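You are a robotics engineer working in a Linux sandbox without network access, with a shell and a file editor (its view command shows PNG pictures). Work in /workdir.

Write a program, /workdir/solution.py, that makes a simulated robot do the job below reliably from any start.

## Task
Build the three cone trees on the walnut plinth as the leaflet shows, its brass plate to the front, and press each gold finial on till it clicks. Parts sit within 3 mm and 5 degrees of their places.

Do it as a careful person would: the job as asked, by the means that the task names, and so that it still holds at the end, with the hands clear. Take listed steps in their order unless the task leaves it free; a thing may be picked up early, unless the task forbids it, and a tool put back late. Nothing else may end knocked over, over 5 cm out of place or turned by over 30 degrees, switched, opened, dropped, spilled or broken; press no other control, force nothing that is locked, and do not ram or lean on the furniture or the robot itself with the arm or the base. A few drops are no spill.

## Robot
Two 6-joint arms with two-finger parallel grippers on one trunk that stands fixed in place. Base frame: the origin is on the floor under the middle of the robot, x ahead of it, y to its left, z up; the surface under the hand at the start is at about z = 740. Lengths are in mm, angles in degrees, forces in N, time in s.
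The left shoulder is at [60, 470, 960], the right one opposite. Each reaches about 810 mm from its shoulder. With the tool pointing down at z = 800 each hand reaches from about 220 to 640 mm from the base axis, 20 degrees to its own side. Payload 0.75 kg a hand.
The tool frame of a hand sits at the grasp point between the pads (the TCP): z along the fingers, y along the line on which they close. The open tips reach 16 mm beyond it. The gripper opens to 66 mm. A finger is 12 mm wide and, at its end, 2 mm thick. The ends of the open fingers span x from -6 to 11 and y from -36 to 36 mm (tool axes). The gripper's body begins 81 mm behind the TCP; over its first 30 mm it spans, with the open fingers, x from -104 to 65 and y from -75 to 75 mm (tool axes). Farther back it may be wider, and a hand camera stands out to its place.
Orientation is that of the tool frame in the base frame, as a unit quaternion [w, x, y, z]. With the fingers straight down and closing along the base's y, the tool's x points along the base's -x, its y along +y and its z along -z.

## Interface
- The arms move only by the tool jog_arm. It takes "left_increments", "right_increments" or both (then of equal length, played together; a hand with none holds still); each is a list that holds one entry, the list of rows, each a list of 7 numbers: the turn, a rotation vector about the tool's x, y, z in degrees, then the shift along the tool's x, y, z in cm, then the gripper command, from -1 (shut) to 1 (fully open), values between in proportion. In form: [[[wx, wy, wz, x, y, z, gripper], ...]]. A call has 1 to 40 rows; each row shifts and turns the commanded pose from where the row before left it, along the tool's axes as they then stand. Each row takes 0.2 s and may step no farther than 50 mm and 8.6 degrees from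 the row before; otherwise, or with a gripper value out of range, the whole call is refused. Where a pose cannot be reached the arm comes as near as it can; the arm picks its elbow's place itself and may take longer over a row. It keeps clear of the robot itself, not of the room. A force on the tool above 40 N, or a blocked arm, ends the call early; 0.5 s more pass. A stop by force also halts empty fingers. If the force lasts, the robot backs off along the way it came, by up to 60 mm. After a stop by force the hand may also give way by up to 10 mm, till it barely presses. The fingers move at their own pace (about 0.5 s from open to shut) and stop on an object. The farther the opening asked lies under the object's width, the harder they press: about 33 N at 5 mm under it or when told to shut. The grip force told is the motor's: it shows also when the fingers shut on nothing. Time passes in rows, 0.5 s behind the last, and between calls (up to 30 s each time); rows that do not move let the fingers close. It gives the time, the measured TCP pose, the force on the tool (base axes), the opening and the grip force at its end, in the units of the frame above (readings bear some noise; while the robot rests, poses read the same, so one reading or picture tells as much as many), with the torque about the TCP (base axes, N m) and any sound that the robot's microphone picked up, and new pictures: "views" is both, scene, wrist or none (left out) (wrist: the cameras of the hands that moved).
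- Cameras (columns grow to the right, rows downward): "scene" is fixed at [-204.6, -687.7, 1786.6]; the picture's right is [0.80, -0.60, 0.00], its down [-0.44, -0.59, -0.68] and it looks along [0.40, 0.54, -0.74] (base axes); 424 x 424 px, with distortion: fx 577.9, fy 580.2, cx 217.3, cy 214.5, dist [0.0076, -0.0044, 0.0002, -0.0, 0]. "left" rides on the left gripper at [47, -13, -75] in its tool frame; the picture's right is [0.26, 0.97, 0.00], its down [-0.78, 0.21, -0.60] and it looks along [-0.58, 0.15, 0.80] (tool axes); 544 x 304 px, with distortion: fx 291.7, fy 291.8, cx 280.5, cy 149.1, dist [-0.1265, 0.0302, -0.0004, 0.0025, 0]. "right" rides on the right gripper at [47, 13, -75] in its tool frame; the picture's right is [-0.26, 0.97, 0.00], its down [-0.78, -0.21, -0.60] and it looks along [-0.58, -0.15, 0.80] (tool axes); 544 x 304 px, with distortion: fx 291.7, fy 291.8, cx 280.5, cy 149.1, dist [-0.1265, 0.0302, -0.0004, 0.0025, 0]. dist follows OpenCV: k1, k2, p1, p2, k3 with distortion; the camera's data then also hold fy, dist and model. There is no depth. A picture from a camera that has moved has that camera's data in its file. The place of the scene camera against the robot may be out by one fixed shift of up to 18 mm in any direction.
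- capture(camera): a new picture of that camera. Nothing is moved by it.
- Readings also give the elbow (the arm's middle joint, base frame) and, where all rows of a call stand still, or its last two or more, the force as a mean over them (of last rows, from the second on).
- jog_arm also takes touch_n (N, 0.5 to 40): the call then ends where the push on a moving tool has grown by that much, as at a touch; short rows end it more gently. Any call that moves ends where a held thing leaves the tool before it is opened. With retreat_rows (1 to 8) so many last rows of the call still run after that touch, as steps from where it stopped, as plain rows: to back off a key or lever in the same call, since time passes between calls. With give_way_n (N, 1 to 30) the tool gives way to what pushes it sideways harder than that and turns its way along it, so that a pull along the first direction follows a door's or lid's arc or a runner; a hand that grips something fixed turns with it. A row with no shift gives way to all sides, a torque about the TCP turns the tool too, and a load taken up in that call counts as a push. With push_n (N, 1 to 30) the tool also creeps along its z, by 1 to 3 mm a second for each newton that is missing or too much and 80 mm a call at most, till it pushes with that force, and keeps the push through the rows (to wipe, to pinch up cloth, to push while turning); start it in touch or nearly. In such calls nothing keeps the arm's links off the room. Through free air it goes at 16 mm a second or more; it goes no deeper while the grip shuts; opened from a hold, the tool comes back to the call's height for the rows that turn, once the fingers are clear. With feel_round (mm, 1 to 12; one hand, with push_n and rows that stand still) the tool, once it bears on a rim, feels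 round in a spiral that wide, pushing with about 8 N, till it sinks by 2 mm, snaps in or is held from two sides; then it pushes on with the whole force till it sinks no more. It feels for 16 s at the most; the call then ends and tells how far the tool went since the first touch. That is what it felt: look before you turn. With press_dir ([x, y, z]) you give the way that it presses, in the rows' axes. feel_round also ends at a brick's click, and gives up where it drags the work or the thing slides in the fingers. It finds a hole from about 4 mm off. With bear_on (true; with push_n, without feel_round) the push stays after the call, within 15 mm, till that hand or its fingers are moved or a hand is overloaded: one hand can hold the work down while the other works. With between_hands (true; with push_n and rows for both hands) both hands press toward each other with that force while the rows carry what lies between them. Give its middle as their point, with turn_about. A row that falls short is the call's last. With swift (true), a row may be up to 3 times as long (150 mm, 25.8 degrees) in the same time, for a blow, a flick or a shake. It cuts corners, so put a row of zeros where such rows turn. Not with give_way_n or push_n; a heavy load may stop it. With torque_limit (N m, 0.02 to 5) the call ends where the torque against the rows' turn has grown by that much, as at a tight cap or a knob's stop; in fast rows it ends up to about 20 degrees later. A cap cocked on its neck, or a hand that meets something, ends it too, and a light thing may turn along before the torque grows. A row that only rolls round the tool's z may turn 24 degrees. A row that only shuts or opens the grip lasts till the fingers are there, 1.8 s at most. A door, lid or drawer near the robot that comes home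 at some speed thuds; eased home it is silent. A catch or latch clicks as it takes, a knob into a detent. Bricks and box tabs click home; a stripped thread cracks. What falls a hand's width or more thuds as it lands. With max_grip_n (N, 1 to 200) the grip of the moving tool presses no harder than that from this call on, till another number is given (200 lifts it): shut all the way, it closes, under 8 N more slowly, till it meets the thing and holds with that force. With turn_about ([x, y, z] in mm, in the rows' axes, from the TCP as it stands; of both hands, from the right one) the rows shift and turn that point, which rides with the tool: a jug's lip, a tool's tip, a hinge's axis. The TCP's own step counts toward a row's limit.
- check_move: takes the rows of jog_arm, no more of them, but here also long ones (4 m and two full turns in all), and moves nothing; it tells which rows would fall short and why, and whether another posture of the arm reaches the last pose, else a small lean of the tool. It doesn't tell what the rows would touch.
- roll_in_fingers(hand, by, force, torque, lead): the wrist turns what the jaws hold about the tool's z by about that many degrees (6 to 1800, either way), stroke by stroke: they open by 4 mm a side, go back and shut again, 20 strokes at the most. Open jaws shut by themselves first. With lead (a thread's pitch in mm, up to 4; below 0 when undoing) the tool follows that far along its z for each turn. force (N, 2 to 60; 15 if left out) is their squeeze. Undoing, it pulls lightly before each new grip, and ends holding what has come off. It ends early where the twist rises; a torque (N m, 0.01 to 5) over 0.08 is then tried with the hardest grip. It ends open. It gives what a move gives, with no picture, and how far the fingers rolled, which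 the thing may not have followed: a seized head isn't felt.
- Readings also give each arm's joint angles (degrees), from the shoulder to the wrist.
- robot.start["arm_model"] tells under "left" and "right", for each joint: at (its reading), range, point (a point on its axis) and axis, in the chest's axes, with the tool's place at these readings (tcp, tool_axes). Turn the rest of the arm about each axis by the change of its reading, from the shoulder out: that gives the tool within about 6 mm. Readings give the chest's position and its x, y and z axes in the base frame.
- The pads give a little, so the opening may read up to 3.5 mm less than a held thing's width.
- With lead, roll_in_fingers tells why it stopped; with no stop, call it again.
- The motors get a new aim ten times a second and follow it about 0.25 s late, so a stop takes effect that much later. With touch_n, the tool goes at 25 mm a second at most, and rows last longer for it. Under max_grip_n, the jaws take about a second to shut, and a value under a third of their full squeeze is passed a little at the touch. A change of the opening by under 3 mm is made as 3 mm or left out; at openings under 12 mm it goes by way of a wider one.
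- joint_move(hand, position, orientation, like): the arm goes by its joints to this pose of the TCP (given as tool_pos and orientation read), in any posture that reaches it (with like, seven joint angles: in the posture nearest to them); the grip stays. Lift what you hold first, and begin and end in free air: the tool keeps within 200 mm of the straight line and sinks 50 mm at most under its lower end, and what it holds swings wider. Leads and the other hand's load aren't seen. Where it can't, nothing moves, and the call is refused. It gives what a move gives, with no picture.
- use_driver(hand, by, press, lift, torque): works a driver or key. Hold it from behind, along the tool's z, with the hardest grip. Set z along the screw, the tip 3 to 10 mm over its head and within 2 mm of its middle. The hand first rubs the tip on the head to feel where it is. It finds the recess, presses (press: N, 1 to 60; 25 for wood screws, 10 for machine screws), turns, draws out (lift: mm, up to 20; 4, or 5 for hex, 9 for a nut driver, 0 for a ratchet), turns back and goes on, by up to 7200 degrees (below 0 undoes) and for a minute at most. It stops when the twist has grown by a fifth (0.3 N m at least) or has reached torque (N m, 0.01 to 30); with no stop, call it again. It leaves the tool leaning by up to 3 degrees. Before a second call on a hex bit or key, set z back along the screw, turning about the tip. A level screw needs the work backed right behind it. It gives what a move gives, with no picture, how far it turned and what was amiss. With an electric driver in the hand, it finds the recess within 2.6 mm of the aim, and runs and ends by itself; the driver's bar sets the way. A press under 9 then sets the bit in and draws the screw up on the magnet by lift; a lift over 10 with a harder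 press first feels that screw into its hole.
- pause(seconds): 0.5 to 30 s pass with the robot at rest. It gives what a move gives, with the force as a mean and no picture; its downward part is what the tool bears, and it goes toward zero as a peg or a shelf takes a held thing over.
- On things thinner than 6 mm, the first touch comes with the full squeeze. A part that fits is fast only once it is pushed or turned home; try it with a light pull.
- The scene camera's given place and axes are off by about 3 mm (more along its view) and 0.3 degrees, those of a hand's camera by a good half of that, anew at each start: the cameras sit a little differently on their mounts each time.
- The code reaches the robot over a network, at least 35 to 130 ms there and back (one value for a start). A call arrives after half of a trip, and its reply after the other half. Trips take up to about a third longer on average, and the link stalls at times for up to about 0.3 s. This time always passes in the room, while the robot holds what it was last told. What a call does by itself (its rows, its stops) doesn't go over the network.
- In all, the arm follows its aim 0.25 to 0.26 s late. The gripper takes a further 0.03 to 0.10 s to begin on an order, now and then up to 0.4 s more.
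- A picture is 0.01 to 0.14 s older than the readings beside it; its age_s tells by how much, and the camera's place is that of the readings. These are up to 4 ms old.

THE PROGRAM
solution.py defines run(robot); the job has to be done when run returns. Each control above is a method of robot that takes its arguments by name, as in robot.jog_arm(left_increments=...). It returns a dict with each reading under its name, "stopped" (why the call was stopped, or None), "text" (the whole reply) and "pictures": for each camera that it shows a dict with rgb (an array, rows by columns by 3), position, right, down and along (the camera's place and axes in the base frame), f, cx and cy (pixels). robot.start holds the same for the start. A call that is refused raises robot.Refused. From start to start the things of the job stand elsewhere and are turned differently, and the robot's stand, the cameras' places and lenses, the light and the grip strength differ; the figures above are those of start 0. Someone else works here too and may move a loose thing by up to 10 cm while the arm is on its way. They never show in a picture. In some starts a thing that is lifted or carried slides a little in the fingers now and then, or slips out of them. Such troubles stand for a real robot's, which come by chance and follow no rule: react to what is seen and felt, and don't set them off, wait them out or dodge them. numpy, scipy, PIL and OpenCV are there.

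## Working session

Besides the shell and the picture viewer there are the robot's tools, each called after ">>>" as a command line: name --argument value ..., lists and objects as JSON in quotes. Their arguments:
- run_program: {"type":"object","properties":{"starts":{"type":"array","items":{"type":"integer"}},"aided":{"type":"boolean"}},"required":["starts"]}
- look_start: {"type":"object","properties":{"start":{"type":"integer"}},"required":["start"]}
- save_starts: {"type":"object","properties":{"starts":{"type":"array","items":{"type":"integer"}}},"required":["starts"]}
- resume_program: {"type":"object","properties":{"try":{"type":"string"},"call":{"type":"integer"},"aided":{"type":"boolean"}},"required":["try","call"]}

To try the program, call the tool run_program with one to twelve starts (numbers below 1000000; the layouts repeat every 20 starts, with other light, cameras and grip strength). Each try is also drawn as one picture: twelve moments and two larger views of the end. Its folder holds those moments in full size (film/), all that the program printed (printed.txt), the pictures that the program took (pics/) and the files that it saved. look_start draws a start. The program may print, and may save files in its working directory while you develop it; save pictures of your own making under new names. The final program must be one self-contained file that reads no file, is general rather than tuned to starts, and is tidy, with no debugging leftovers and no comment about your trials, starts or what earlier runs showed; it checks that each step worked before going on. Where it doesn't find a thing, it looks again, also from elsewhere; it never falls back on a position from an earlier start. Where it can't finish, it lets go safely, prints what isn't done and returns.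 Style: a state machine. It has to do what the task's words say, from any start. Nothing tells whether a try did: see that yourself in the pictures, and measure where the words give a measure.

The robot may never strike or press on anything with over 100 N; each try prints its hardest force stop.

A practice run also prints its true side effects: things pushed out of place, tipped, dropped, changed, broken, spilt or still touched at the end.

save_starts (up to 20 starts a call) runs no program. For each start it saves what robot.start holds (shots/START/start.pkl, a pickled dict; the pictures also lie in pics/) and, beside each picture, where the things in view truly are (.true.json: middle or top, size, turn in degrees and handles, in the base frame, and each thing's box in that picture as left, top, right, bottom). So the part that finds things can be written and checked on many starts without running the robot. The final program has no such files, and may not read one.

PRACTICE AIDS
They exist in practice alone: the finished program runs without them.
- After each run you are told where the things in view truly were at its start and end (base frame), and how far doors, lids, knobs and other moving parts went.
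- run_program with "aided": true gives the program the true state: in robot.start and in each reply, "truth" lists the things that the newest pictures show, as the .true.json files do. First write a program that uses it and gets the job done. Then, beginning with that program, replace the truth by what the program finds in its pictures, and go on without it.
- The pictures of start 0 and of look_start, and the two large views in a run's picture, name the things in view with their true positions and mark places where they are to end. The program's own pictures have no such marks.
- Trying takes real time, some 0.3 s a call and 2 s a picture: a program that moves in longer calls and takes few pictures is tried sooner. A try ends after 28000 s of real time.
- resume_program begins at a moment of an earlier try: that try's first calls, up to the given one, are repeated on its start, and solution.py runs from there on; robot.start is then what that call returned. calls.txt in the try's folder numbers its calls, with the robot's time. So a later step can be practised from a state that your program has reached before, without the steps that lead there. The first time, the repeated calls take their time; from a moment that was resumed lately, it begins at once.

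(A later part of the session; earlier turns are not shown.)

```bash
cd /workdir && cat src/60_plan.py src/65_hold.py src/37_parts.py src/25_gripper.py
```

```text
# ----------------------------------------------------------------------------- choosing postures

AZIMUTHS = np.arange(-180, 180, 6.0)
LEANS = (35, 25, 45, 55, 70, 90, 18, 10)
STAND_OFF = 65.0
DESCENT = 6.0
HOVER = 17.0
LIFT = 45.0
PAD_MIDDLE = 3.0
# A finial is pressed with the palm, whose slot takes its spike, while the fingers stand open round the tree.
PALM = np.array([-1.2, 0.0, -68.7])
SPIKE = 17.0
PRESS_STAND_OFF = 88.0


def way_cost(q, gap, least=2.5):
    """Prefers room, and postures away from full stretch and from the joints' limits."""
    q = np.nan_to_num(q)
    excess = [(60 - q[..., 2]) / 22, (32 - q[..., 4]) / 9, (q[..., 4] - 105) / 9, np.abs(q[..., 3]) / 45,
              (np.abs(q[..., 5]) - 60) / 50]
    strain = sum(np.maximum(term, 0) ** 2 for term in excess).max(1)
    return np.where(gap >= least, strain + (np.maximum(12 - gap, 0) / 4) ** 2, np.inf)


def grip_pose(scene, part, rot):
    """Where the tool stands when it grips a part with that rotation, and by how much the floor holds it up."""
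    kind = part.kind
    place = part.pose.at(kind.grip) - rot @ [PAD_MIDDLE, 0, kind.depth]
    halves = np.outer([-1, 1], [kind.width / 2, kind.opening / 2 + 2]).ravel()
    tips = box((-1, 8), halves, (16.5,)) @ np.swapaxes(rot, -1, -2) + place[..., None, :]
    raised = np.maximum((scene.floor_at(tips) - 1.5 - tips[..., 2]).max(-1), 0)
    return place + raised[..., None] * UP, raised


def press_pose(finial, rot):
    return finial.pose.at(SPIKE) - rot @ PALM


def planned_load(kind, lean):
    """A part as it would sit in the fingers, in the tool's axes."""
    axis = UP @ attitude(0, lean)
    return Part(kind, Pose([PAD_MIDDLE, 0, kind.depth] - kind.grip * axis, axis))


def best_pick(kin, things, scene, part, lean):
    """The cost of the best way to pick a part up, with the tool's rotation and the fingers' opening."""
    kind = part.kind
    rots = frame_of(part.pose.axis) @ attitude(AZIMUTHS, lean)
    places, raised = grip_pose(scene, part, rots)
    ups, backs = np.array([0, 1, 0.6, 0])[:, None] * DESCENT, np.array([0, 0, 0.4, 1])[:, None] * STAND_OFF
    ways = places[:, None] + ups * UP - backs * rots[:, None, :, 2]
    others = [thing for thing in things if thing is not part]
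    if not part.stands() and part.bounds()[0][2] > PLINTH_TOP - 8:
        others = [thing for thing in others if thing is not scene.plinth]
    floor = TABLE_TOP - 3
    lifts = places[:, None] + np.array([[0, 0, 20], [0, 0, LIFT]])
    lifting = Space(kin, others, kind.width).along(rots[:, None], lifts, floor)[1]
    picks = []
    for opening, penalty in ((kind.opening, 0.0), (kind.width + 11, 2.5)):
        q, gap = Space(kin, others, opening).along(rots[:, None], ways, floor)
        own = Space(kin, [part], opening).along(rots[:, None], ways, floor)[1]
        gap = np.where((own > 1.5) & (raised < 6.5), np.minimum(gap, lifting), -1)
        cost = way_cost(q, gap) + (raised / 2.5) ** 2 + penalty
        picks.append((cost.min(), rots[cost.argmin()], opening))
    return min(picks, key=lambda pick: pick[0])


def best_seating(kin, things, load, seat, entry, least=5.5):
    """The cost of the best way to lower a load from entry into a pose, and the tool's rotation."""
    forward = unit(np.cross([0, 1, 0], load.pose.axis))
    upright = np.array([forward, np.cross(load.pose.axis, forward), load.pose.axis])
    rots = frame_of(seat.axis) @ about(2, AZIMUTHS) @ upright
    places = np.linspace(entry + HOVER * UP, seat.foot + 2 * UP, 5) - (rots @ load.pose.foot)[:, None]
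    retreat = places[:, -1:] - np.array([[0.4], [1]]) * STAND_OFF * rots[:, None, :, 2]
    ways = np.concatenate([places, retreat], 1)
    cost = way_cost(*Space(kin, things, load.kind.opening).along(rots[:, None], ways, BOARD_TOP - 1), least)
    return cost.min(), rots[cost.argmin()]


def best_press(kin, things, finial):
    """The cost of the best way to press a finial home, and the tool's rotation."""
    azimuths, leans = (grid.ravel() for grid in np.meshgrid(AZIMUTHS, (0, 5, 10, 15, 20, 25, 32)))
    rots = attitude(azimuths, leans)
    ways = press_pose(finial, rots)[:, None] - np.array([[0], [0.4], [1]]) * PRESS_STAND_OFF * rots[:, None, :, 2]
    others = [thing for thing in things if thing is not finial]
    q, gap = Space(kin, others, FULL_OPENING).along(rots[:, None], ways)
    # The arm is softest sideways, and the slot steadies the rod better if it doesn't run that way.
    sideways = np.maximum(55 - np.abs(np.nan_to_num(q[:, 0, 5])), 0)
    cost = way_cost(q, gap) + (leans / 14) ** 2 + (sideways / 35) ** 2
    return cost.min(), rots[cost.argmin()]


def vantages(space, eye, marks, near, ignoring, rng):
    """Up to two postures, close to a given one, from which the camera sees the marks from different sides.

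    eye is the camera's view in the tool's axes."""
    swing, lean, reach, u, v = rng.uniform((-65, 0, 100, 0.12, 0.15), (65, 42, 210, 0.88, 0.85), (1200, 5)).T
    across = space.kin.pose(near)[0][:, 1]
    rots = attitude(np.degrees(np.arctan2(-across[0], across[1])) + swing, lean)
    spots = eye.eye + reach[:, None] * eye.rays(np.column_stack([u, v]) * eye.size)
    places = marks[0] - (rots @ spots[..., None])[..., 0]
    seen = eye.sees((marks - places[:, None]) @ rots, 8).mean(1)
    keep = np.flatnonzero(seen > 0.5)
    q, gap = space.along(rots[keep, None], places[keep, None])
    keep, q, gap = keep[gap > 14], q[gap > 14], gap[gap > 14]
    if not len(keep):
        return []
    eyes = places[keep] + rots[keep] @ eye.eye
    lines = marks + np.linspace(0.05, 0.8, 16)[:, None, None, None] * (eyes[:, None] - marks)
    hidden = (gaps(lines, [thing for thing in space.things if thing not in ignoring]) < 1).any(0).mean(1)
    effort = np.linalg.norm((q[:, 0] - near) * JOINT_LEVERS, axis=1)
    cost = 12 * (1 - seen[keep] + hidden) + 0.5 * way_cost(q, gap - 10) + reach[keep] / 100 + effort / 300
    bearings = unit(eyes - marks[0])
    first = cost.argmin()
    apart = np.degrees(np.arccos(np.clip(bearings @ bearings[first], -1, 1)))
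    second = (cost + (np.maximum(40 - apart, 0) / 16) ** 2).argmin()
    return [q[i, 0] for i in dict.fromkeys((second, first))]


# ----------------------------------------------------------------------------- a part in the hand

IN_HAND = (0.8, 0.7, 0.8, 0.4, 0.8, 0.4)
SLID = (4.0, 0.7, 4.0, 1.0, 6.0, 1.0)
# Offsets to try at a mouth: along the camera's line of sight, which it judges worst, and across it.
PECKS = [(0, 0), (1.4, 0), (-1.4, 0), (0, 1.3), (0, -1.3), (2.9, 0), (-2.9, 0)]


class Hold:
    """A part in a hand's fingers; its moves are those of the part's foot."""

    def __init__(self, hand, part):
        self.hand, self.kind = hand, part.kind
        self.rot, pos = hand.pose()
        pose = part.pose.within(self.rot, pos)
        axis = unit(pose.axis * [1, 0, 1])
        self.gripped = Pose(pose.at(self.kind.grip) * [1, 0, 1] - self.kind.grip * axis, axis)
        self.load = Part(self.kind, self.gripped)

    def look(self):
        """A picture, in which the part's place in the fingers is measured anew."""
        view = self.hand.look()
        shape, views, pivot = self.kind.shape, [view.from_tool()], self.kind.grip
        pose, support = fit_pose(shape, self.gripped, views, IN_HAND, pivot)
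        swings = (0,) if support > 0.38 else (0, -15, 15, -30, 30, -45, 45)
        guesses = [self.gripped.stepped(np.array([0, 0, 0, 0, swing, 0.0]), pivot) for swing in swings]
        slid, better = max((fit_pose(shape, guess, views, SLID, pivot) for guess in guesses), key=lambda fit: fit[1])
        if better > max(support + 0.12, 0.35):
            pose = self.gripped = slid
        self.load.pose = pose
        self.hand.view = view.past(Solid(self.load.surface()), *view.tool)
        return self.hand.view

    def firm(self):
        """Whether the fingers' opening tells that the part is between them."""
        return abs(self.hand.opening - self.kind.width) < 4.8

    def pose(self):
        return self.load.pose.moved(*self.hand.pose())

    def check(self, axis=UP):
        """Looks at the part, and aims the tool so that the part's axis is the given one."""
        view = self.look()
        now = self.rot @ self.load.pose.axis
        tilt = angle_between(now, axis)
        if not self.firm() or tilt > (3 if self.kind.role == "rod" else 12):
            raise Trouble(f"the {self.kind.name} has slid in the fingers")
        if tilt > 0.7:
            self.rot = turn(tilt * unit(np.cross(now, axis))) @ self.rot
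        return view

    def tool_place(self, foot):
        return foot - self.rot @ self.load.pose.foot

    def move(self, foot, **options):
        self.hand.slide(self.rot, self.tool_place(foot), **options)

    def rise(self, height):
        """Draws the part straight up till its foot is at that height."""
        foot = self.pose().foot
        for z in np.linspace(foot[2], height, max(int((height - foot[2]) / 10), 0) + 2)[1:]:
            self.move(foot * [1, 1, 0] + z * UP, step=5.0)

    def sink(self, start, end, step, patience):
        """Works the foot down a line to its end; False once it makes no headway so many times."""
        aim = lowest = self.pose().foot[2]
        stalls, strain = 0, np.zeros(6)
        while lowest > end[2] and stalls < patience:
            urge = 2.0 * max(stalls - 1, 0)
            aim = max(aim - step, lowest - max(step, 6) - urge, end[2] - 3.5 - urge)
            foot = end + (start - end) * np.clip((aim - end[2]) / (start[2] - end[2]), 0, 1)
            self.move(foot * [1, 1, 0] + aim * UP, step=5.0, free=False)
            height = self.pose().foot[2]
            reached, wanted = (self.hand.joints(self.rot, self.tool_place(foot * [1, 1, 0] + z * UP)) for z in (height, aim))
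            made_up = self.hand.make_up(0.45, (wanted - reached) * np.clip(1 - (lowest - height) / step, 0, 1))
            stalls = stalls + (height > aim + 3) if height > lowest - 0.8 else 0
            strain = strain + made_up if stalls else np.zeros(6)
            lowest = min(lowest, height)
        self.hand.lead = self.hand.lead + strain
        return lowest <= end[2]

    def enter(self, mouth):
        """Pecks about a mouth till the foot passes it; gives the place at which it did."""
        for along, across in PECKS:
            spot = mouth + along * np.cross(self.rot[:, 1], UP) + across * self.rot[:, 1] * [1, 1, 0]
            for above in (8, 5, 2.5):
                self.move(spot + above * UP)
            if self.sink(spot, spot - 4 * UP, 2.5, 3):
                return spot - 4 * UP
            self.move(spot + 5 * UP, free=False)
            self.check()
        raise Trouble(f"the {self.kind.name} did not go on")

    def set_down(self, start, seat):
        """Lowers the part till it is on its seat or bears on something; gives its height over the seat."""
        near = seat + (start - seat) * min(0.9, 8 / (start[2] - seat[2]))
        if self.sink(start, near, 8, 5):
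            self.sink(near, seat + UP, 2.5, 2)
        return self.pose().foot[2] - seat[2]

    def centre(self, foot):
        """Corrects till the foot hangs just at a place."""
        for _ in range(12):
            if np.linalg.norm((self.pose().foot - foot) * [1, 1, 0.3]) < 0.7:
                break
            self.move(foot)


# ----------------------------------------------------------------------------- the parts

TENON_LENGTH = 11.2


def rod_shape(length):
    shoulder = length - TENON_LENGTH
    return Shape([(0, 0), (3.7, 0), (4.95, 1.3), (4.95, shoulder - 0.9), (4.05, shoulder), (2.95, shoulder),
                  (2.95, length - 1.2), (1.7, length), (0, length)], smooth=(1, 2, 4, 6))


def disc_shape(radius):
    return Shape([(5.5, 0), (radius, 0), (radius, 3.2), (radius - 6.5, 3.2), (radius - 6.5, 8), (11, 8), (11, 20),
                  (5.5, 20)])


def cone_shape(radius, height):
    return Shape([(radius - 2, 0), (radius, 0), (8.4, height + 0.9), (6.5, height + 0.9)])


SPOOL = Shape([(5.5, 0.8), (16.8, 0), (16.8, 3.1), (15, 4.8), (15, 29.8), (16.8, 31.5), (16.8, 34.6), (5.5, 33.7)])
COLLAR = Shape([(21.2, 3.2), (22, 3.2), (25.3, 7), (22, 17), (18, 19)], ragged=(2, 3))
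FINIAL = Shape([(3.2, 0), (7.6, 0), (9.9, 3), (11.25, 6.5), (11.5, 10.5), (11.3, 14.5), (9.6, 18.3), (5, 23.1), (0, 30.6)],
               smooth=range(1, 8))
HOLE = Shape([(0, 0), (5.4, 0), (0, 0.01)])
TENON = Shape([(0, 0), (2.95, 0), (2.95, 10), (1.7, TENON_LENGTH), (0, TENON_LENGTH)], smooth=(2,))
ROD_TOP = rod_shape(60)
PLINTH_FACE = Oblong(89.3, 319.2)
BALL = 11.0
BALL_SHAPE = Shape([(11.3 * np.sin(a), BALL - BALL * np.cos(a)) for a in np.linspace(0, np.pi, 9)], smooth=range(9))


@dataclasses.dataclass(eq=False)
class Kind:
    """What a part looks like, how it is held and how high above the plinth its foot belongs."""

    name: str
    role: str
    shape: Shape
    rings: tuple
    seat: float
    grip: float
    depth: float
    width: float
    opening: float
    force: float
    taper: float = 0.0

    def lying(self, spot, azimuth):
        """The pose of such a part on its side, with its middle over a spot on the floor."""
        axis = unit(heading(azimuth) - self.taper * UP)
        foot = spot - self.shape.height / 2 * axis * [1, 1, 0]
        return Pose(foot + self.shape.radius / np.hypot(1, self.taper) * UP, axis)


def rod(name, length):
    return Kind(name, "rod", rod_shape(length), (), -22.0, max(44, length - 132), 7, 9.9, 32, 200)


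def disc(name, radius):
    return Kind(name, "disc", disc_shape(radius), ((radius, 3), (11, 20), (5.3, 20)), 34.0, 19.5, 9, 22, 42, 200)


def cone(name, radius, height):
    rings = ((radius, 3), (8.5, height), (6.5, height))
    return Kind(name, "cone", cone_shape(radius, height), rings, 37.2, height - 22, 8, 31.5, 52, 19, 0.235)


def collar(cone_height):
    return Kind("collar", "collar", COLLAR, ((19, 20), (25, 3)), cone_height - 21.3, 12, 9, 50.5, 66, 25)


def finial(cone_height):
    return Kind("finial", "finial", FINIAL, ((11.8, 11),), cone_height + 39.0, 12, 10, 22.5, 44, 200)


SPOOL_KIND = Kind("spool", "spool", SPOOL, ((17, 34), (5.3, 34)), 0.0, 32, 8, 34, 54, 200)
# The leaflet: its steps in order, each with the trees from the robot's right to its left.
LEAFLET = [
    [rod("short rod", 151.5), rod("long rod", 191.5), rod("medium rod", 171.5)],
    [SPOOL_KIND] * 3,
    [disc("small disc", 29), disc("large disc", 39), disc("medium disc", 34)],
    [cone("brocade cone", 27.5, 80), cone("paisley cone", 37.5, 120), cone("striped cone", 32.5, 100)],
    [collar(80), collar(120), collar(100)],
    [finial(80), finial(120), finial(100)],
]


class Part:
    def __init__(self, kind, pose):
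        self.kind, self.pose = kind, pose

    def stands(self):
        return self.pose.axis[2] > 0.7

    def middle(self):
        return self.pose.at(self.kind.shape.height / 2)

    def top(self):
        return self.pose.at(self.kind.shape.height)

    def surface(self):
        return self.kind.shape.surface() @ frame_of(self.pose.axis).T + self.pose.foot

    def bounds(self):
        ends = np.array([self.pose.foot, self.top()])
        girth = self.kind.shape.radius * np.sqrt(np.maximum(1 - self.pose.axis ** 2, 0))
        return ends.min(0) - girth, ends.max(0) + girth

    def distance(self, points):
        offsets = points - self.pose.foot
        height = offsets @ self.pose.axis
        radius = np.sqrt(np.maximum((offsets ** 2).sum(-1) - height ** 2, 0))
        return self.kind.shape.distance(radius, height)


class Block:
    """A box that the hands keep away from."""

    def __init__(self, middle, size, rot=np.eye(3)):
        self.middle, self.half, self.rot = np.array(middle, float), np.array(size) / 2, rot

    def bounds(self):
        reach = np.abs(self.rot) @ self.half
        return self.middle - reach, self.middle + reach

    def beyond(self, points):
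        """How far points lie outside each pair of faces."""
        return np.abs((points - self.middle) @ self.rot) - self.half

    def distance(self, points):
        return np.linalg.norm(np.maximum(self.beyond(points), 0), axis=-1)


@functools.lru_cache(maxsize=None)
def gripper_solids(opening, side):
    """The gripper as convex bodies in the tool's axes: the fingers first, then the body."""
    half = opening / 2
    bodies = []
    for s in (1, -1):
        sections = [((-1, 8), 0, 2, 16.5), ((-8, 12), 0, 9, 0), ((-24, 25), 3.5, 29, -35), ((-29, 29), 5, 29, -50)]
        bodies.append(np.vstack([box(xs, (s * (half + a), s * (half + b)), (z,)) for xs, a, b, z in sections]))
    bodies += [box((-22, 21), (s * (half - 4), s * (half + 29)), (-73, -52)) for s in (1, -1)]
    bodies.append(box((-25, 23), (-75, 75), (-100, -73)))
    bodies.append(box((-40, 12), (-16, 16), (-135, -85)))
    bodies.append([[x, y, z] for x, z in ((-104, -96), (-64, -113), (-74, -135), (-112, -118), (-40, -135))
                   for y in (-22, 22)])
    bodies.append(box((23, 64), (13 * side - 11, 13 * side + 11), (-93, -71)))
    bodies.append(np.vstack([40 * heading(np.arange(0, 360, 45.0)) + z * UP for z in (-135, -230)]))
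    return [Solid(corners) for corners in bodies]


@functools.lru_cache(maxsize=None)
def gripper_points(opening, side):
    """Points spread over the gripper's outside: those of the fingers, and those of the body."""
    solids, groups = gripper_solids(opening, side), []
    for solid in solids:
        triangles = solid.corners[ConvexHull(solid.corners).simplices]
        shares = np.array([[a, b, 24 - a - b] for a in range(25) for b in range(25 - a)]) / 24
        points = (shares @ triangles).reshape(-1, 3)
        points = points[np.unique(np.floor(points / 10), axis=0, return_index=True)[1]]
        points = points[np.min([other.distance(points) for other in solids], 0) > -1]
        groups.append(np.vstack([solid.corners, points]))
    return np.vstack(groups[:2]), np.vstack(groups[2:])
```

```bash
cd /workdir && cat src/46_find.py src/40_fit.py
```

```text
# ----------------------------------------------------------------------------- finding parts

class Plan:
    """Top-down maps of a patch of the table, put together from several pictures."""

    CELL = 2.0

    def __init__(self, views, low, high):
        self.views = views
        xs, ys = (np.arange(a, b, self.CELL) for a, b in zip(low, high))
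        self.grid = np.stack(np.meshgrid(xs, ys, [0.0], indexing="ij"), -1)[:, :, 0]
        self.levels = {}

    def level(self, height):
        """Mean edge directions, as doubled angles, on a level plane."""
        if height not in self.levels:
            coarse, size = self.grid[::4, ::4] + height * UP, self.grid.shape[1::-1]
            edges, weights = 0.0, 0.0
            cells = np.stack(np.meshgrid(np.arange(size[0]), np.arange(size[1])), -1).astype(np.float32) / 4
            for view in self.views:
                near = np.clip(400 / np.linalg.norm(coarse - view.eye, axis=-1), 0, 1.3) ** 3
                seen = cv2.erode((view.sees(coarse) * near).astype(np.float32), np.ones((3, 3)))
                weight = cv2.remap(seen, cells, None, cv2.INTER_LINEAR)[..., None]
                uv = cv2.remap(view.project(coarse).astype(np.float32), cells, None, cv2.INTER_LINEAR)
                light = cv2.remap(view.light, uv, None, cv2.INTER_LINEAR)
                dx, dy = (cv2.Sobel(light, -1, i, 1 - i, scale=0.125) for i in (0, 1))
                xx, yy, xy = ((a * b).sum(2) for a, b in ((dx, dx), (dy, dy), (dx, dy)))
                floor = (0.12 * cv2.remap(view.level, uv, None, cv2.INTER_LINEAR)) ** 2 + 1e-9
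                edges = edges + weight * np.dstack([xx - yy, 2 * xy]) / (xx + yy + floor)[..., None]
                weights = weights + weight
            self.levels[height] = edges / (weights + 0.5)
        return self.levels[height]

    def match(self, corners, height):
        """How well a closed, level outline about each cell lies on edges."""
        reach = int(np.abs(corners).max() / self.CELL) + 4
        kernel, total = np.zeros((2 * reach + 1, 2 * reach + 1, 2)), 0.0
        for a, b in zip(corners, np.roll(corners, -1, 0)):
            length, twice = np.linalg.norm(b - a), 2 * np.arctan2(*(b - a)[1::-1])
            count = int(2 * length) + 1
            cells = np.rint((a + np.outer((np.arange(count) + 0.5) / count, b - a)) / self.CELL).astype(int) + reach
            np.add.at(kernel, (cells[:, 0], cells[:, 1]), -length / count * np.array([np.cos(twice), np.sin(twice)]))
            total += length
        kernel, edges = cv2.GaussianBlur(kernel, (0, 0), 0.5) / total, self.level(height)
        return sum(cv2.filter2D(edges[..., k], -1, kernel[..., k], borderType=cv2.BORDER_CONSTANT) for k in (0, 1))

    def best_turn(self, corners, height, angles):
        """For each cell the best match of an outline turned by one of the angles, and that angle."""
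        best, turns = -np.inf, 0.0
        for angle in angles:
            scores = self.match(corners @ about(2, angle).T, height)
            best, turns = np.maximum(best, scores), np.where(scores > best, angle, turns)
        return best, turns

    def peaks(self, scores, count, apart=10.0):
        size = 2 * int(apart / self.CELL) + 1
        tops = scores >= cv2.dilate(scores, np.ones((size, size)))
        order = np.argsort(-scores[tops])[:count]
        return [tuple(cell) for cell in np.argwhere(tops)[order]]


def rectangle(depth, width):
    return np.array([[-1, -1, 0], [1, -1, 0], [1, 1, 0], [-1, 1, 0]]) * [depth / 2, width / 2, 0]


TABLE_TOP = 738.0
BOARD_TOP = 746.0
STANDING = (2.0, 2.0, 0.3, 0.3, 0.3, 0.0)
TILTED = (2.5, 2.5, 2.0, 3.5, 3.5, 0.0)
LYING = (1.5, 1.5, 0.5, 1.0, 1.0, 6.0)
TABLE_AREA = (180.0, -640.0), (780.0, 640.0)
LEAST_MATCH = {"spool": 0.42, "disc": 0.42, "cone": 0.4, "collar": 0.3, "finial": 0.3}
LEAST_SUPPORT = {"rod": 0.28, "spool": 0.38, "disc": 0.38, "cone": 0.4, "collar": 0.3, "finial": 0.38}


def nearest_views(views, point, count=6):
    return sorted((view for view in views if view.sees(point)), key=lambda view: np.linalg.norm(view.eye - point))[:count]


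def gold(view, points, middle):
    """How golden (0 to 1) points look: gold has far less blue than what lies round the middle."""
    light = sample(view.light, view.project(np.vstack([middle + 26 * RING, points])))
    blue = light[:, 2] / (light.sum(1) + 0.003)
    return np.clip(1 - blue[len(RING):] / np.median(blue[:len(RING)]), 0, 1)


def finial_pose(standing, views):
    """A finial stands, unless its gold spike shows beside the ball."""
    ball = standing.at(BALL)
    axes = heading(np.arange(0, 360, 7.5))
    golden, counts = 0.0, 0.5
    for view in views:
        spikes = ball + 14.5 * axes
        clear = view.sees(spikes) & (np.linalg.norm(np.cross(spikes - ball, unit(ball - view.eye)), axis=1) > 12.8)
        golden, counts = golden + clear * gold(view, spikes, ball), counts + clear
    if np.max(golden / counts) < 0.35:
        return standing
    axis = unit(np.maximum(golden / counts - 0.25, 0) ** 2 @ axes)
    return Pose(ball - BALL * axis, axis)


def fit_finial(standing, views, spread):
    """The pose of a finial whose ball is about where a standing one's would be, and its support."""
    standing, _ = fit_pose(BALL_SHAPE, standing, views, spread)
    if not views or np.mean([gold(view, standing.at(BALL) + 6 * RING, standing.at(BALL)) for view in views]) < 0.5:
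        return standing, 0.0
    guess = finial_pose(standing, views)
    return fit_pose(FINIAL, guess, views, STANDING if guess.axis[2] > 0.5 else LYING, BALL)


def resting_pose(kind, spot, views, board):
    """The way that a part rests with its top over a spot, and how well the pictures bear it out."""
    shape, spot = kind.shape, spot * [1, 1, 0]
    local = (spot - board.middle) @ board.rot
    beyond = np.abs(local[:2]) - board.half[:2]
    outward = board.rot[:, beyond.argmax()] * np.sign(local[beyond.argmax()])
    views = nearest_views(views, spot + (BOARD_TOP + shape.height / 2) * UP)
    if kind.role == "finial":
        return fit_finial(Pose(spot + (BOARD_TOP if beyond.max() < 0 else TABLE_TOP) * UP), views, STANDING)
    fits = []
    if beyond.max() < 3:
        fits.append(fit_pose(shape, Pose(spot + BOARD_TOP * UP), views, STANDING))
    if beyond.max() > shape.radius - 3:
        fits.append(fit_pose(shape, Pose(spot + TABLE_TOP * UP), views, STANDING))
    if 0 < beyond.max() < shape.radius + 12:
        axis = unit(UP + outward * 8 / (1.4 * shape.radius + 5))
        guess = Pose(spot + (BOARD_TOP - 2.5) * UP - shape.height * axis * [1, 1, 0], axis)
        fits.append(fit_pose(shape, guess, views, TILTED, shape.height))
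    return max(fits, key=lambda fit: fit[1])


def ring_match(plan, kind, floor):
    return np.mean([plan.match(radius * RING, floor + height) for radius, height in kind.rings], 0)


def find_upright(plan, kind, board, known, wanted):
    """Up to so many further parts of a kind that stand (finials may lie) clear of the known ones."""
    scores = ring_match(plan, kind, BOARD_TOP)
    found = []
    for cell in plan.peaks(scores, 14):
        spot = plan.grid[cell] + (BOARD_TOP + 10) * UP
        if len(found) == wanted or scores[cell] < LEAST_MATCH[kind.role]:
            break
        if any(thing.distance(spot) < min(kind.shape.radius - 6, 10) for thing in known + found):
            continue
        pose, support = resting_pose(kind, spot, plan.views, board)
        if support > LEAST_SUPPORT[kind.role]:
            found.append(Part(kind, pose))
    return found


def overlaps(part, things):
    return (gaps(part.surface(), things) < 1).mean() > 0.55 or gaps(part.middle(), things) < 1


def fallen_guesses(plan, kind):
    """Poses, upright or lying and at any level up to the plinth's, with their outlines' matches; the best first."""
    shape, guesses = kind.shape, []
    side = np.array([[z - shape.height / 2, r, 0] for r, z in shape.outline])
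    angles = np.arange(0, 360 if kind.taper else 180, 600 / shape.height)
    if kind.role == "rod":
        angles = angles[np.abs(angles % 90 - 45) < 41]  # The edges of board and table look like rods.
    for floor in (BOARD_TOP - 3, BOARD_TOP + 12, PLINTH_TOP):
        if kind.rings:
            scores = ring_match(plan, kind, floor)
            guesses += [(scores[cell], Pose(plan.grid[cell] + floor * UP)) for cell in plan.peaks(scores, 30)]
        if kind.role in ("rod", "spool", "cone"):
            level = kind.lying(floor * UP, 0).at(shape.height / 2)[2]
            scores, turns = plan.best_turn(np.vstack([side, side[::-1] * [1, -1, 1]]), level, angles)
            guesses += [(scores[cell], kind.lying(plan.grid[cell] + floor * UP, turns[cell]))
                        for cell in plan.peaks(scores, 30, 20)]
    return sorted(guesses, key=lambda guess: -guess[0])


def find_fallen(plan, kind, known):
    """A part of that kind wherever it has come to rest, in a list of one or none."""
    shape, middle, is_rod, fits = kind.shape, kind.shape.height / 2, kind.role == "rod", []
    spread = np.append([3, 3, 5], np.array([1, 1, 0.5]) * min(9, 300 / middle))
    guesses = (guess for match, guess in fallen_guesses(plan, kind)
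               if match > 0.52 * is_rod and not overlaps(Part(kind, guess), known))
    for guess in itertools.islice(guesses, 16):
        views = nearest_views(plan.views, guess.at(middle))
        if kind.role == "finial":
            fits.append(fit_finial(guess, views, (2, 2, 4, 0, 0, 0)))
            continue
        pose = fit_pose(shape, guess, views, spread, middle)[0]
        for pose in [pose] + [Pose(pose.at(shape.height), -pose.axis)] * is_rod:
            fits.append(fit_pose(shape, pose, views, spread / 2, middle))
    fits = sorted((fit for fit in fits if fit[1] > (0.3 if is_rod else 0.41)), key=lambda fit: -fit[1])
    return [part for part in (Part(kind, pose) for pose, _ in fits) if not overlaps(part, known)][:1]


def find_board(plan):
    """The board under the parts, by the three edges that the robot's stand cannot hide."""
    scores, angles = plan.best_turn(rectangle(380, 900)[[0, 1, 2, 3, 2, 1]], BOARD_TOP, np.arange(-6, 6.1, 0.5))
    cell = plan.peaks(scores, 1)[0]
    return Block(plan.grid[cell] + (BOARD_TOP - 4) * UP, (380, 900, 8), about(2, angles[cell]))


def find_plinth(plan, last):
    """The plinth's holes, by the outline of its top; it is turned about as it was last seen."""
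    was = np.degrees(np.arctan2(last.rot[1, 0], last.rot[0, 0]))
    scores, angles = plan.best_turn(rectangle(90, 320), PLINTH_TOP, was + np.arange(-30, 30.1, 0.75))
    cell = plan.peaks(scores, 1)[0]
    if scores[cell] < 0.3:
        raise Trouble("the plinth was not found")
    middle, across = PLINTH_FACE.height / 2, heading(angles[cell] + 90)
    guess = Pose(plan.grid[cell] + PLINTH_TOP * UP - middle * across, across)
    pose, _ = fit_pose(PLINTH_FACE, guess, plan.views, (1.2, 1.2, 0.2, 0, 0, 0.5), middle)
    return pose.at(middle) + np.outer([-1, 0, 1], HOLE_PITCH * pose.axis)


def find_rack(plan, plinth):
    """The rack in which the rods come."""
    scores, angles = plan.best_turn(rectangle(30, 200), BOARD_TOP + 25, np.arange(-20.0, 21))
    scores[plinth.distance(plan.grid + PLINTH_TOP * UP) < 15] = 0
    cell = plan.peaks(scores, 1)[0]
    if scores[cell] < 0.4:
        raise Trouble("the rack was not found")
    return Block(plan.grid[cell] + (BOARD_TOP + 12.5) * UP, (32, 202, 25), about(2, angles[cell]))


def find_rods(plan, rack, kinds):
    """Those of the rods that stand in the rack."""
    fits = []
    for offset in (-70, 0, 70):
        guess = Pose(rack.middle + offset * rack.rot[:, 1] - 12.5 * UP)
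        views = nearest_views(plan.views, guess.at(135), 8)
        fits.append([fit_pose(kind.shape, guess, views, (2, 2, 0.2, 0.7, 0.7, 0)) for kind in kinds])
    orders = itertools.permutations(range(3), len(kinds))
    order = max(orders, key=lambda slots: sum(fits[s][i][1] for i, s in enumerate(slots)))
    return [Part(kinds[i], fits[s][i][0]) for i, s in enumerate(order) if fits[s][i][1] > LEAST_SUPPORT["rod"]]


def find_leaflet(plan, rack):
    """The leaflet on its stand, which leans back behind the rack."""
    scores, angles = plan.best_turn(rectangle(0, 420), TABLE_TOP, np.arange(-25.0, 26))
    behind = plan.grid - rack.middle
    scores[(behind[..., 0] < 75) | (behind[..., 0] > 200) | (np.abs(behind[..., 1]) > 200)] = 0
    cell = plan.peaks(scores, 1)[0]
    rot = about(2, angles[cell]) @ about(1, 22)
    return Block(plan.grid[cell] + TABLE_TOP * UP + rot @ [48, 0, 160], (100, 520, 360), rot)


# ----------------------------------------------------------------------------- fitting edges

class Pose:
    """Where a turned part is: the middle of its foot, and its axis."""

    def __init__(self, foot, axis=UP):
        self.foot = np.array(foot, float)
        self.axis = unit(np.array(axis, float))

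    def at(self, height):
        return self.foot + height * self.axis

    def moved(self, rot, pos):
        return Pose(rot @ self.foot + pos, rot @ self.axis)

    def within(self, rot, pos):
        return Pose((self.foot - pos) @ rot, self.axis @ rot)

    def stepped(self, step, pivot):
        """Shifted by step[:3] and turned by step[3:] (degrees) about the point at that height."""
        axis = turn(step[3:]) @ self.axis
        return Pose(self.at(pivot) + step[:3] - pivot * axis, axis)


class Trace:
    """The picture's edges across the curves of a model."""

    def __init__(self, view, points, tangents, pivot, axis, window):
        uv = view.project(points)
        along = unit(view.project(points + 0.05 * tangents) - uv)
        across = along[:, ::-1] * [1, -1]
        shift = np.stack([((view.project(points + 0.05 * e) - uv) * across).sum(1) for e in np.eye(3)], 1) / 0.05
        self.jacobian = np.hstack([shift, np.radians(np.cross(points - pivot, shift))])
        self.swelling = (unit(np.cross(axis, np.cross(points - pivot, axis))) * shift).sum(1, keepdims=True)
        self.offsets = np.arange(-np.ceil(window), np.ceil(window) + 0.1, 0.5)
        reach = np.arange(-np.ceil(window) - 1, np.ceil(window) + 1.1, 0.5)
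        line = uv[:, None] + reach[:, None] * across[:, None]
        before, on, after = (sample(view.light, line + k * along[:, None]) for k in (-1.0, 0.0, 1.0))
        mean = (before + on + after) / 3
        slope = np.linalg.norm(mean[:, 2:] - mean[:, :-2], axis=-1)
        aslant = np.linalg.norm(after - before, axis=-1)[:, 1:-1] / 2
        contrast = np.maximum(slope - 1.3 * aslant, 0)[:, 1:-1] / sample(view.level, line[:, 2:-2])
        self.strength = contrast ** 2 / (contrast ** 2 + 0.15 ** 2)
        low, mid, high = slope[:, :-2], slope[:, 1:-1], slope[:, 2:]
        self.peaks = np.where((mid >= low) & (mid > high), self.strength, 0.0)
        self.peak_at = self.offsets + np.clip(0.25 * (high - low) / np.maximum(2 * mid - low - high, 1e-6), -0.3, 0.3)

    def scores(self, steps):
        """Summed edge strength for each trial step of the model."""
        index = np.rint((steps @ self.jacobian.T - self.offsets[0]) * 2).astype(int)
        padded = np.pad(self.strength, ((0, 0), (1, 1)))
        return padded[np.arange(len(padded)), np.clip(index + 1, 0, padded.shape[1] - 1)].sum(1)

    def pulls(self, step, sigma):
        """For each point the likeliest edge's offset, and its weight."""
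        likely = self.peaks * np.exp(-0.5 * ((self.peak_at - (self.jacobian @ step[:6])[:, None]) / sigma) ** 2)
        rows, best = np.arange(len(likely)), likely.argmax(1)
        return self.peak_at[rows, best], likely[rows, best]


def visible_edges(view, shape, pose, spacing_px=2.5):
    """The shape's edge points and tangents in the room that the view should show."""
    frame = frame_of(pose.axis)
    distance = np.linalg.norm(pose.at(shape.height / 2) - view.eye)
    points, tangents = shape.edges((view.eye - pose.foot) @ frame, spacing_px * distance / view.focal[0])
    points, tangents = points @ frame.T + pose.foot, tangents @ frame.T
    keep = view.sees(points)
    return points[keep], tangents[keep]


def traces_of(shape, pose, views, pivot, spread):
    """A trace for each view that shows the shape, as wide as the spread calls for."""
    traces = []
    for view in views:
        middle = pose.at(shape.height / 2)
        scale = view.focal[0] / np.linalg.norm(middle - view.eye)
        if view.inside(view.project(middle), -scale * max(shape.radius, shape.height / 2)):
            points, tangents = visible_edges(view, shape, pose)
            play = spread[:3].max() + np.radians(spread[3:].max()) * max(shape.radius, shape.height - pivot, pivot)
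            if len(points) >= 8:
                traces.append(Trace(view, points, tangents, pose.at(pivot), pose.axis, min(3 + 2.5 * play * scale, 80)))
    return traces


def fit_pose(shape, guess, views, spread, pivot=0.0):
    """Lays a shape on the pictures' edges. Gives its pose and the share of its edges found.

    spread is how far the guess may be off: three shifts, and three turns about the point at
    the pivot's height. Edges may all show a little outside or inside the shape."""
    spread = np.array(spread, float) + 1e-3
    traces = traces_of(shape, guess, views, pivot, spread)
    count = sum(len(trace.jacobian) for trace in traces)
    if count < 20:
        return guess, 0.0
    noise = np.random.default_rng(0).normal(size=(1200, 6)) * spread
    best = np.zeros((1, 6))
    for width in (1.2, 0.4, 0.15, 0.06):
        steps = np.vstack([best, np.resize(best, noise.shape) + width * noise])
        scores = sum(trace.scores(steps) for trace in traces) / count - 0.006 * ((steps / spread) ** 2).sum(1)
        best = steps[np.argsort(-scores)[:12]]
    total, firmness = best[0], np.append(spread, 0.15) ** -2
    for sigmas in ((2.0, 1.4, 1.0), (1.0, 0.8, 0.8)):
        traces = traces_of(shape, guess.stepped(total, pivot), views, pivot, np.zeros(6))
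        if not traces:
            return guess, 0.0
        jacobian, step = np.vstack([np.hstack([trace.jacobian, trace.swelling]) for trace in traces]), np.zeros(7)
        for sigma in sigmas:
            offsets, weights = np.hstack([trace.pulls(step, sigma) for trace in traces])
            weighed = jacobian.T * weights
            step = np.linalg.solve(weighed @ jacobian + np.diag(firmness), weighed @ offsets - firmness * [*total, 0])
        total = total + step[:6]
    return guess.stepped(total, pivot), float(weights.mean())
```

```bash
cd /workdir && cat build.sh dev/wrap.py dev/one.py dev/expT.py dev/expQ.py dev/pics.py dev/pulses.py dev/presses.py; ls runs | tail -40
```

```text
#!/bin/bash
cd /workdir; cat src/*.py > solution.py; [ "$1" = final ] || cat dev/wrap.py >> solution.py; python3 -m py_compile solution.py && python3 -m pyflakes solution.py 2>/dev/null | head


# ===== development wrapper (not part of the final program)
import pickle, time, traceback, sys
np.set_printoptions(precision=1, suppress=True, linewidth=170)
LOGF = None
def log(*a): print(*a, file=LOGF, flush=True)
class Recorder:
    def __init__(s, robot):
        s.robot, s.start, s.Refused, s.n, s.t = robot, robot.start, robot.Refused, 0, 0
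        s.f = open('tape0000.pkl', 'wb'); pickle.dump(dict(robot.start), s.f); s.truth = []
    def __getattr__(s, name):
        def call(**k):
            r = getattr(s.robot, name)(**k); s.n += 1; s.t = r.get('t', s.t)
            if s.f.tell() > 33e6: s.f = open('tape%04d.pkl' % s.n, 'wb')
            pickle.dump((name, k, dict(r)), s.f); s.f.flush()
            if name == 'capture': s.truth = r.get('truth') or []
            odd = [l for l in r['text'].split('\n') if l.startswith('heard') or 'reach' in l]
            if r.get('stopped') or odd: log('      !!', s.n, r.get('stopped'), odd)
            return r
        return call
DEV = {}
def wrap(owner, name, after=None, before=None):
    fn = getattr(owner, name) if not isinstance(owner, dict) else owner[name]
    def w(*a, **k):
        if before: before(*a, **k)
        r = fn(*a, **k)
        if after: after(r, *a, **k)
        return r
    w.__name__ = name
    if isinstance(owner, dict): owner[name] = w
    else: setattr(owner, name, w)
def tilt(p): return angle_between(p.axis, UP)
def near_truth(name, P):
    T = [t for t in DEV['rec'].truth if name.split()[-1] in t['name']]
    if not T: return ''
    t = min(T, key=lambda t: np.linalg.norm(np.array(t['centre']) - P)); return f"T{t['centre']} {t['tilt']}"
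def instrument():
    rec = lambda: DEV['rec']
    for n in [n for n in ('calibrate survey choose approach grasp carry sight mate leave release recover finish press inspect straighten').split() if hasattr(Job, n)]:
        wrap(Job, n, before=lambda j, n=n: log(f'[{rec().n} t{rec().t:.0f} c{time.process_time():.0f}] {n}'))
    def chosen(r, j):
        m = j.move
        if m: log('   ==', m.hand.name, ('press ' if r.__name__ == 'press' else '') + m.part.kind.name, m.part.pose.foot, 'tilt %.0f' % tilt(m.part.pose), '->', m.tree, m.rest and (m.rest.foot, m.rest.axis), 'lean %.0f' % angle_between(-m.rot[:, 2], m.part.pose.axis), 'q', m.hand.kin.joints(m.rot, grip_pose(j.scene, m.part, m.rot)[0]))
    wrap(Job, 'choose', after=chosen, before=lambda j: open('state_%d.pkl' % rec().n, 'wb').write(freeze(j)))
    def stock(r, s, plan, held=None): log('   stock', len(s.loose), [(p.kind.name.split()[0][:5], *p.pose.foot.round().astype(int).tolist(), round(tilt(p.pose))) for p in s.loose], 'holes', s.holes.ravel())
    wrap(Scene, 'take_stock', after=stock)
    wrap(Job, 'review', before=lambda j: j.tours and log('   REVIEW', *[(p.middle() - h)[:2] for h, t in zip(j.scene.holes, j.scene.trees) for p in (t[3], t[5])]))
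    wrap(Job, 'plan_nudge', after=lambda m, j, tree, part: log('   NUDGE', m.hand.name, part.kind.name, tree, 'lean %.0f' % angle_between(-m.rot[:, 2], UP)))
    FITS = open('fits.pkl', 'wb')
    wrap(HandView, '__init__', after=lambda r, v, *a: setattr(v, 'n', rec().n))
    def record(who, r, shape, guess, views, spread, pivot):
        name = next((k.name for st in LEAFLET for k in st if k.shape is shape), None) or next(k for k, v in globals().items() if v is shape)
        vs = [(v.n, v.rot, v.eye, [(a, b, [x.corners.astype('f4') for x in c]) for a, b, c in v.screens], v.tool) for v in views]
        pickle.dump(dict(who=who, name=name, n=rec().n, guess=(guess.foot, guess.axis), spread=spread, pivot=pivot, views=vs, pose=(r[0].foot, r[0].axis), support=r[1], truth=rec().truth), FITS); FITS.flush()
    def fitted(r, shape, guess, views, spread, pivot=0.0):
        who = sys._getframe(2).f_code.co_name
        if who == 'look' and spread is IN_HAND: record(who, r, shape, guess, views, spread, pivot)
        if who in ('resting_pose', 'find_rods', '<listcomp>', '<genexpr>', 'look', 'fit_finial', 'find_fallen'): return
        record(who, r, shape, guess, views, spread, pivot)
        log('   fit', who, 'd', r[0].at(pivot) - guess.at(pivot), 'foot', r[0].foot, 'tilt %.1f sup %.2f' % (tilt(r[0]), r[1]), near_truth(DEV['job'].move.part.kind.name, r[0].foot) if DEV['job'].move else '')
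    wrap(globals(), 'fit_pose', after=fitted)
    def looked(r, h):
        p = h.load.pose; log('   held', rec().n, p.at(h.kind.grip), 'lean %.1f side %.1f' % (np.degrees(np.arctan2(-p.axis[0], -p.axis[2])), np.degrees(p.axis[1])), 'open', h.hand.opening, 'mid', h.pose().at(h.kind.shape.height / 2), near_truth(h.kind.name, h.pose().foot))
    wrap(Hold, 'look', after=looked)
    def held(r, h, hand, part): log('   grip', h.gripped.at(h.kind.grip), 'lean %.1f' % np.degrees(np.arctan2(-h.gripped.axis[0], -h.gripped.axis[2])), 'open', hand.opening, 'y off %.1f' % part.pose.within(*hand.pose()).at(h.kind.grip)[1])
    wrap(Hold, '__init__', after=held)
    def moved(r, h, foot, **k): DEV.setdefault('mv', []).append((foot[2], h.pose().foot - foot))
    wrap(Hold, 'move', after=moved)
    def flush(tag):
        def f(r, h, *a, **k): log('     ', tag, rec().n, r if r is not None else '', ' '.join('%.0f:(%.1f %.1f %.1f)' % (z, *e) for z, e in DEV.pop('mv', [])))
        return f
    wrap(Hold, 'sink', after=flush('sink')); wrap(Hold, 'centre', after=flush('centre'))
    wrap(globals(), 'collar_on', after=lambda r, cone, views: log('   collar', r and (r.foot - cone.top())[2]))
    def pushed(r, hand, rot, pos, contact, force): log('      push', max(force), 'z %.1f' % (hand.pose()[1] + hand.pose()[0] @ contact)[2], hand.pose()[1] + hand.pose()[0] @ contact - pos - rot @ contact, np.array(hand.reply[hand.name + '_force']), hand.opening)
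    wrap(Hand, 'push', after=pushed)
    def travelled(r, hand, corners, *a, **k):
        if DEV['job'].scene: log('      go', hand.name, len(corners), hand.q, 'miss', hand.pose()[1] - hand.kin.pose(corners[-1])[1])
    wrap(Hand, 'travel', after=travelled)
    wrap(Scene, 'sits', after=lambda r, s, tree, part, views: log('   book', tree, part.kind.name, r, len(views)))
    wrap(Trouble, '__init__', before=lambda s, *a: log('   TROUBLE', rec().n, *a))
    wrap(Job, '__init__', before=lambda j, r: DEV.update(job=j))
import io, base64, zlib
def freeze(job):
    class P(pickle.Pickler):
        def persistent_id(s, o):
            if o is DEV['rec']: return ('robot',)
            if isinstance(o, Kind): return ('kind',) + next((i, k) for i, st in enumerate(LEAFLET) for k, x in enumerate(st) if x is o)
            if isinstance(o, type) and o.__name__ in ('Job Hand Kinematics Scene Block Part Pose Move').split(): return ('cls', o.__name__)
            if isinstance(o, dict) and 'text' in o or isinstance(o, View): return ('none',)
    f = io.BytesIO(); d = {k: v for k, v in job.__dict__.items() if k not in ('move', 'hold')}; P(f).dump(d); return f.getvalue()
def thaw(data):
    class U(pickle.Unpickler):
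        def persistent_load(s, p):
            return {'robot': lambda: DEV['rec'], 'kind': lambda: LEAFLET[p[1]][p[2]], 'cls': lambda: globals()[p[1]], 'none': lambda: None}[p[0]]()
    return U(io.BytesIO(data)).load()
RESUME = None
def real_run(robot):
    job = Job(robot)
    if RESUME:
        job.__dict__.update(thaw(zlib.decompress(base64.b64decode(RESUME[1])))); robot.n = RESUME[0]
        for h in job.hands: h.read(robot.start) if h.name + '_opening' in robot.start else None; h.look()
        job.calibrate = job.choose
    job.run()
def run(robot):
    global LOGF
    LOGF = open('log.txt', 'w'); DEV['rec'] = Recorder(robot); instrument()
    try: real_run(DEV['rec'])
    except Exception:
        log(traceback.format_exc()); print(traceback.format_exc()[-200:])
    s = DEV['job'].scene
    print('built', [len(t) for t in s.trees] if s else None, 'calls', DEV['rec'].n, 'cpu %.0f' % time.process_time(), 'MB', __import__('resource').getrusage(0).ru_maxrss // 1024)
import os
def one_tree(K):
    Scene.step = lambda s: len(s.trees[K])
    Scene.wanted = lambda s: {K: LEAFLET[len(s.trees[K])][K]} if len(s.trees[K]) < 6 else {}
class Done(BaseException): pass
def show(K):
    r = DEV['rec'].capture(camera='scene'); Y = DEV['job'].scene.holes[K]
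    T = sorted((t for t in r['truth'] if np.hypot(*(t['centre'] - Y)[:2]) < 40), key=lambda t: t['centre'][2])
    log('   T', ' '.join('%s(%.0f,%.0f,%.0f t%d y%.0f)' % (t['name'].split()[-1][:3], *t['centre'], t['tilt'], t['yaw']) for t in T))
def real_run(robot):
    seed = int(abs(robot.start['left_tool_pos'][0] * 10 + robot.start['right_tool_pos'][1] * 10)); K = seed % 3; rng = np.random.default_rng(seed)
    one_tree(K); log('TREE', K, os.getcwd())
    def bear(hand, rot, pos, contact):
        log('BEAR', rot[:, 1], pos + rot @ contact); hand.push(rot, pos, contact, [1, 2]); show(K)
        n = post = 0
        while post < 40:
            force = 17 if hand.clicked else 6 + n // 8
            off = rng.uniform(-1, 1, 2) * [2, 4]; log('PULSE', n, force, hand.clicked, off)
            try: hand.push(rot, pos + rot[:, :2] @ off, contact, force * np.array([0.35, 0.7, 1, 1, 1, 1, 1, 0.4, 0.1]))
            except Trouble as t:
                print(n, force, hand.clicked, str(t)[40:130], hand.heard); show(K)
                if 'thud' in hand.heard or 'at 4' not in str(t): raise Done
                hand.slide(rot, pos + 3 * UP); hand.push(rot, pos, contact, [1, 2])
            if hand.heard: print(n, force, hand.heard)
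            n += 1; post += hand.clicked; show(K)
            if (hand.pose()[1] - pos)[2] < -14: print('slid off', n); break
        raise Done
    Hand.bear_down = bear
    try: Job(robot).run()
    except Done: pass
STEPS = [LEAFLET[0], LEAFLET[5]]
def _wanted(s):
    step = s.step(); return {t: STEPS[step][t] for t, p in enumerate(s.trees) if len(p) == step < 2}
def _way(s, tree):
    hole, parts = s.holes[tree], s.trees[tree]
    return Pose(hole + STEPS[min(len(parts), 1)][tree].seat * UP), parts[0].top() if parts else hole
Scene.wanted, Scene.way_onto = _wanted, _way
_choose = Job.choose
def choose(j):
    for tree, parts in enumerate(j.scene.trees):
        if len(parts) == 2 and not j.presses[tree]:
            j.presses[tree] += 1; j.move = j.plan_press(tree); return j.press
    return _choose(j) if j.scene.wanted() else j.finish
Job.choose = choose
def observer(j, hand, spot):
    o = j.other(hand); eye = o.view.from_tool()
    az, lean, reach, u, v = j.rng.uniform((-180, 20, 130, 0.3, 0.1), (180, 100, 260, 0.7, 0.4), (6000, 5)).T
    rots = attitude(az, lean); spots = eye.eye + reach[:, None] * eye.rays(np.column_stack([u, v]) * eye.size)
    places = spot - (rots @ spots[..., None])[..., 0]; b = unit(places + rots @ eye.eye - spot)
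    keep = np.flatnonzero((np.abs(b @ hand.pose()[0][:, 0]) > 0.8) & (b[:, 2] < 0.3))
    q, gap = j.space(o).along(rots[keep, None], places[keep, None])
    cost = np.where(gap > 20, reach[keep] / 100 + 3 * np.abs(b[keep, 2]), np.inf)
    if cost.min() < np.inf: j.go(o, q[cost.argmin(), 0]); return o
def aim(hand, rot, pos, contact, force):
    q = hand.joints(rot, pos)
    rots, places = hand.kin.pose(q + 0.01 * np.vstack([np.zeros(6), np.eye(6)]))
    heights = (places + rots @ contact)[:, 2] / 1000
    return q + np.sign(hand.joints(rot, pos - UP) - q) * hand.friction(q) + force * (heights[0] - heights[1:]) / np.radians(0.01) / STIFFNESS
def bear_down(hand, rot, pos, contact):
    j = DEV['job']
    try: o = observer(j, hand, pos + rot @ contact - 10 * UP)
    except Trouble: o = None
    def see(tag):
        if o:
            o.look(); log('   SEE', tag, DEV['rec'].n, [(t['name'].split()[-1], t['centre'], t['tilt'], t['yaw']) for t in DEV['rec'].truth if np.linalg.norm((t['centre'] - pos - rot @ contact)[:2]) < 25])
    def wiggle(force):
        p = pos * [1, 1, 0] + hand.pose()[1] * UP
        hand.send([aim(hand, rot, p, contact, f) for f in (force - 2, force - 2, force - 2, force - 2, force, force, force, force) * 5])
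    see(0)
    for force in np.arange(2, 30, 2):
        hand.push(rot, pos * [1, 1, 0] + hand.pose()[1] * UP, contact, force)
        for k in range(2):
            if force >= 6 and not hand.clicked: wiggle(force)
        see(force)
        if hand.clicked: break
    for force in (14, 18, 22, 26):
        hand.push(rot, pos * [1, 1, 0] + hand.pose()[1] * UP, contact, force); wiggle(force)
    see(26)
    hand.relax(); see(0)
    if o: j.park(o)
Hand.bear_down = bear_down
import glob,json,numpy as np
from PIL import Image
def pic_files(run):
    caps=[int(l.split()[0]) for l in open(f'/workdir/runs/{run}/calls.txt') if 'capture' in l]
    fs=sorted((f for f in glob.glob(f'/workdir/runs/{run}/pics/*.png') if not f.split('/')[-1].startswith('000')),key=lambda f:int(f.split('/')[-1].split('_')[0]))
    return dict(zip(caps,fs)),len(caps),len(fs)
def get(run,n): return np.array(Image.open(pic_files(run)[0][n]).convert('RGB'))
import sys,re,glob
for d in sorted(glob.glob(f'/workdir/runs/{sys.argv[1]}*')):
    L=open(d+'/log.txt').read().split('BEAR')
    if len(L)<2: print(d,'none'); continue
    print(d.split('/')[-1], re.findall(r'== (\w+) press finial.*-> (\d).*(lean \d+)',L[0]), end=' ')
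    for seg in L[1].split('PULSE')[:int(sys.argv[2])]:
        if ' True' in seg.split('\n')[0]: break
        z=re.search(r'push \S+ z (\S+)',seg); f=re.search(r'fin\((\S+),(\S+),(\S+) t(\d+)',seg); r=re.search(r'rod\(\S+ t(\d+)',seg) or re.search(r'con\(\S+ t(\d+)',seg)
        print((z.group(1)[1:] if z else 'X')+('/%s' % r.group(1) if r else '')+(':%s,t%s'%(f.group(3)[2:],f.group(4)) if f else '')+('*' if 'snap' in seg else ''),end=' ')
    print()
import re,glob,sys
for f in sorted(glob.glob(f'/workdir/runs/{sys.argv[1]}*/log.txt')):
    print(f.split('/')[-2],end=''); on=False
    for l in open(f):
        if l.startswith('   == '):
            on='press' in l
            if on: print('\n ',l.split()[1],re.search(r'-> (\d)',l)[1],re.search(r'lean \d+',l)[0],'q3',l[l.index('q [')+3:].split()[2],end=' ')
        if not on: continue
        m=re.match(r'   fit press .*foot \[(.*?)\]',l)
        if m: z0=float(m[1].split()[2])+23.6
        m=re.match(r'      push (\S+) z (\S+) \[(.*?)\] \[(.*?)\] (\S+)',l)
        if m:
            e=[float(x) for x in m[3].split()]; F=[float(x) for x in m[4].split()]
            print(f'{float(m[1]):.0f}:{float(m[2])-z0:.1f}({e[0]:.0f},{e[1]:.0f}){sum(x*x for x in F)**.5:.0f}N',end=' ')
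        if '!!' in l: print('*' if 'snap' in l else 'X',end='')
    print()
037_start100
037_start109
037_start111
037_start114
038_start100
038_start102
038_start104
038_start76
039_start101
039_start103
039_start105
039_start112
039_start115
039_start117
039_start118
039_start119
040_start200
040_start202
040_start204
040_start206
040_start208
040_start210
040_start212
040_start214
040_start216
040_start218
041_start214
042_start214
043_start100
043_start101
043_start102
043_start103
043_start104
043_start105
043_start106
043_start107
043_start108
043_start109
043_start208
043_start214
```

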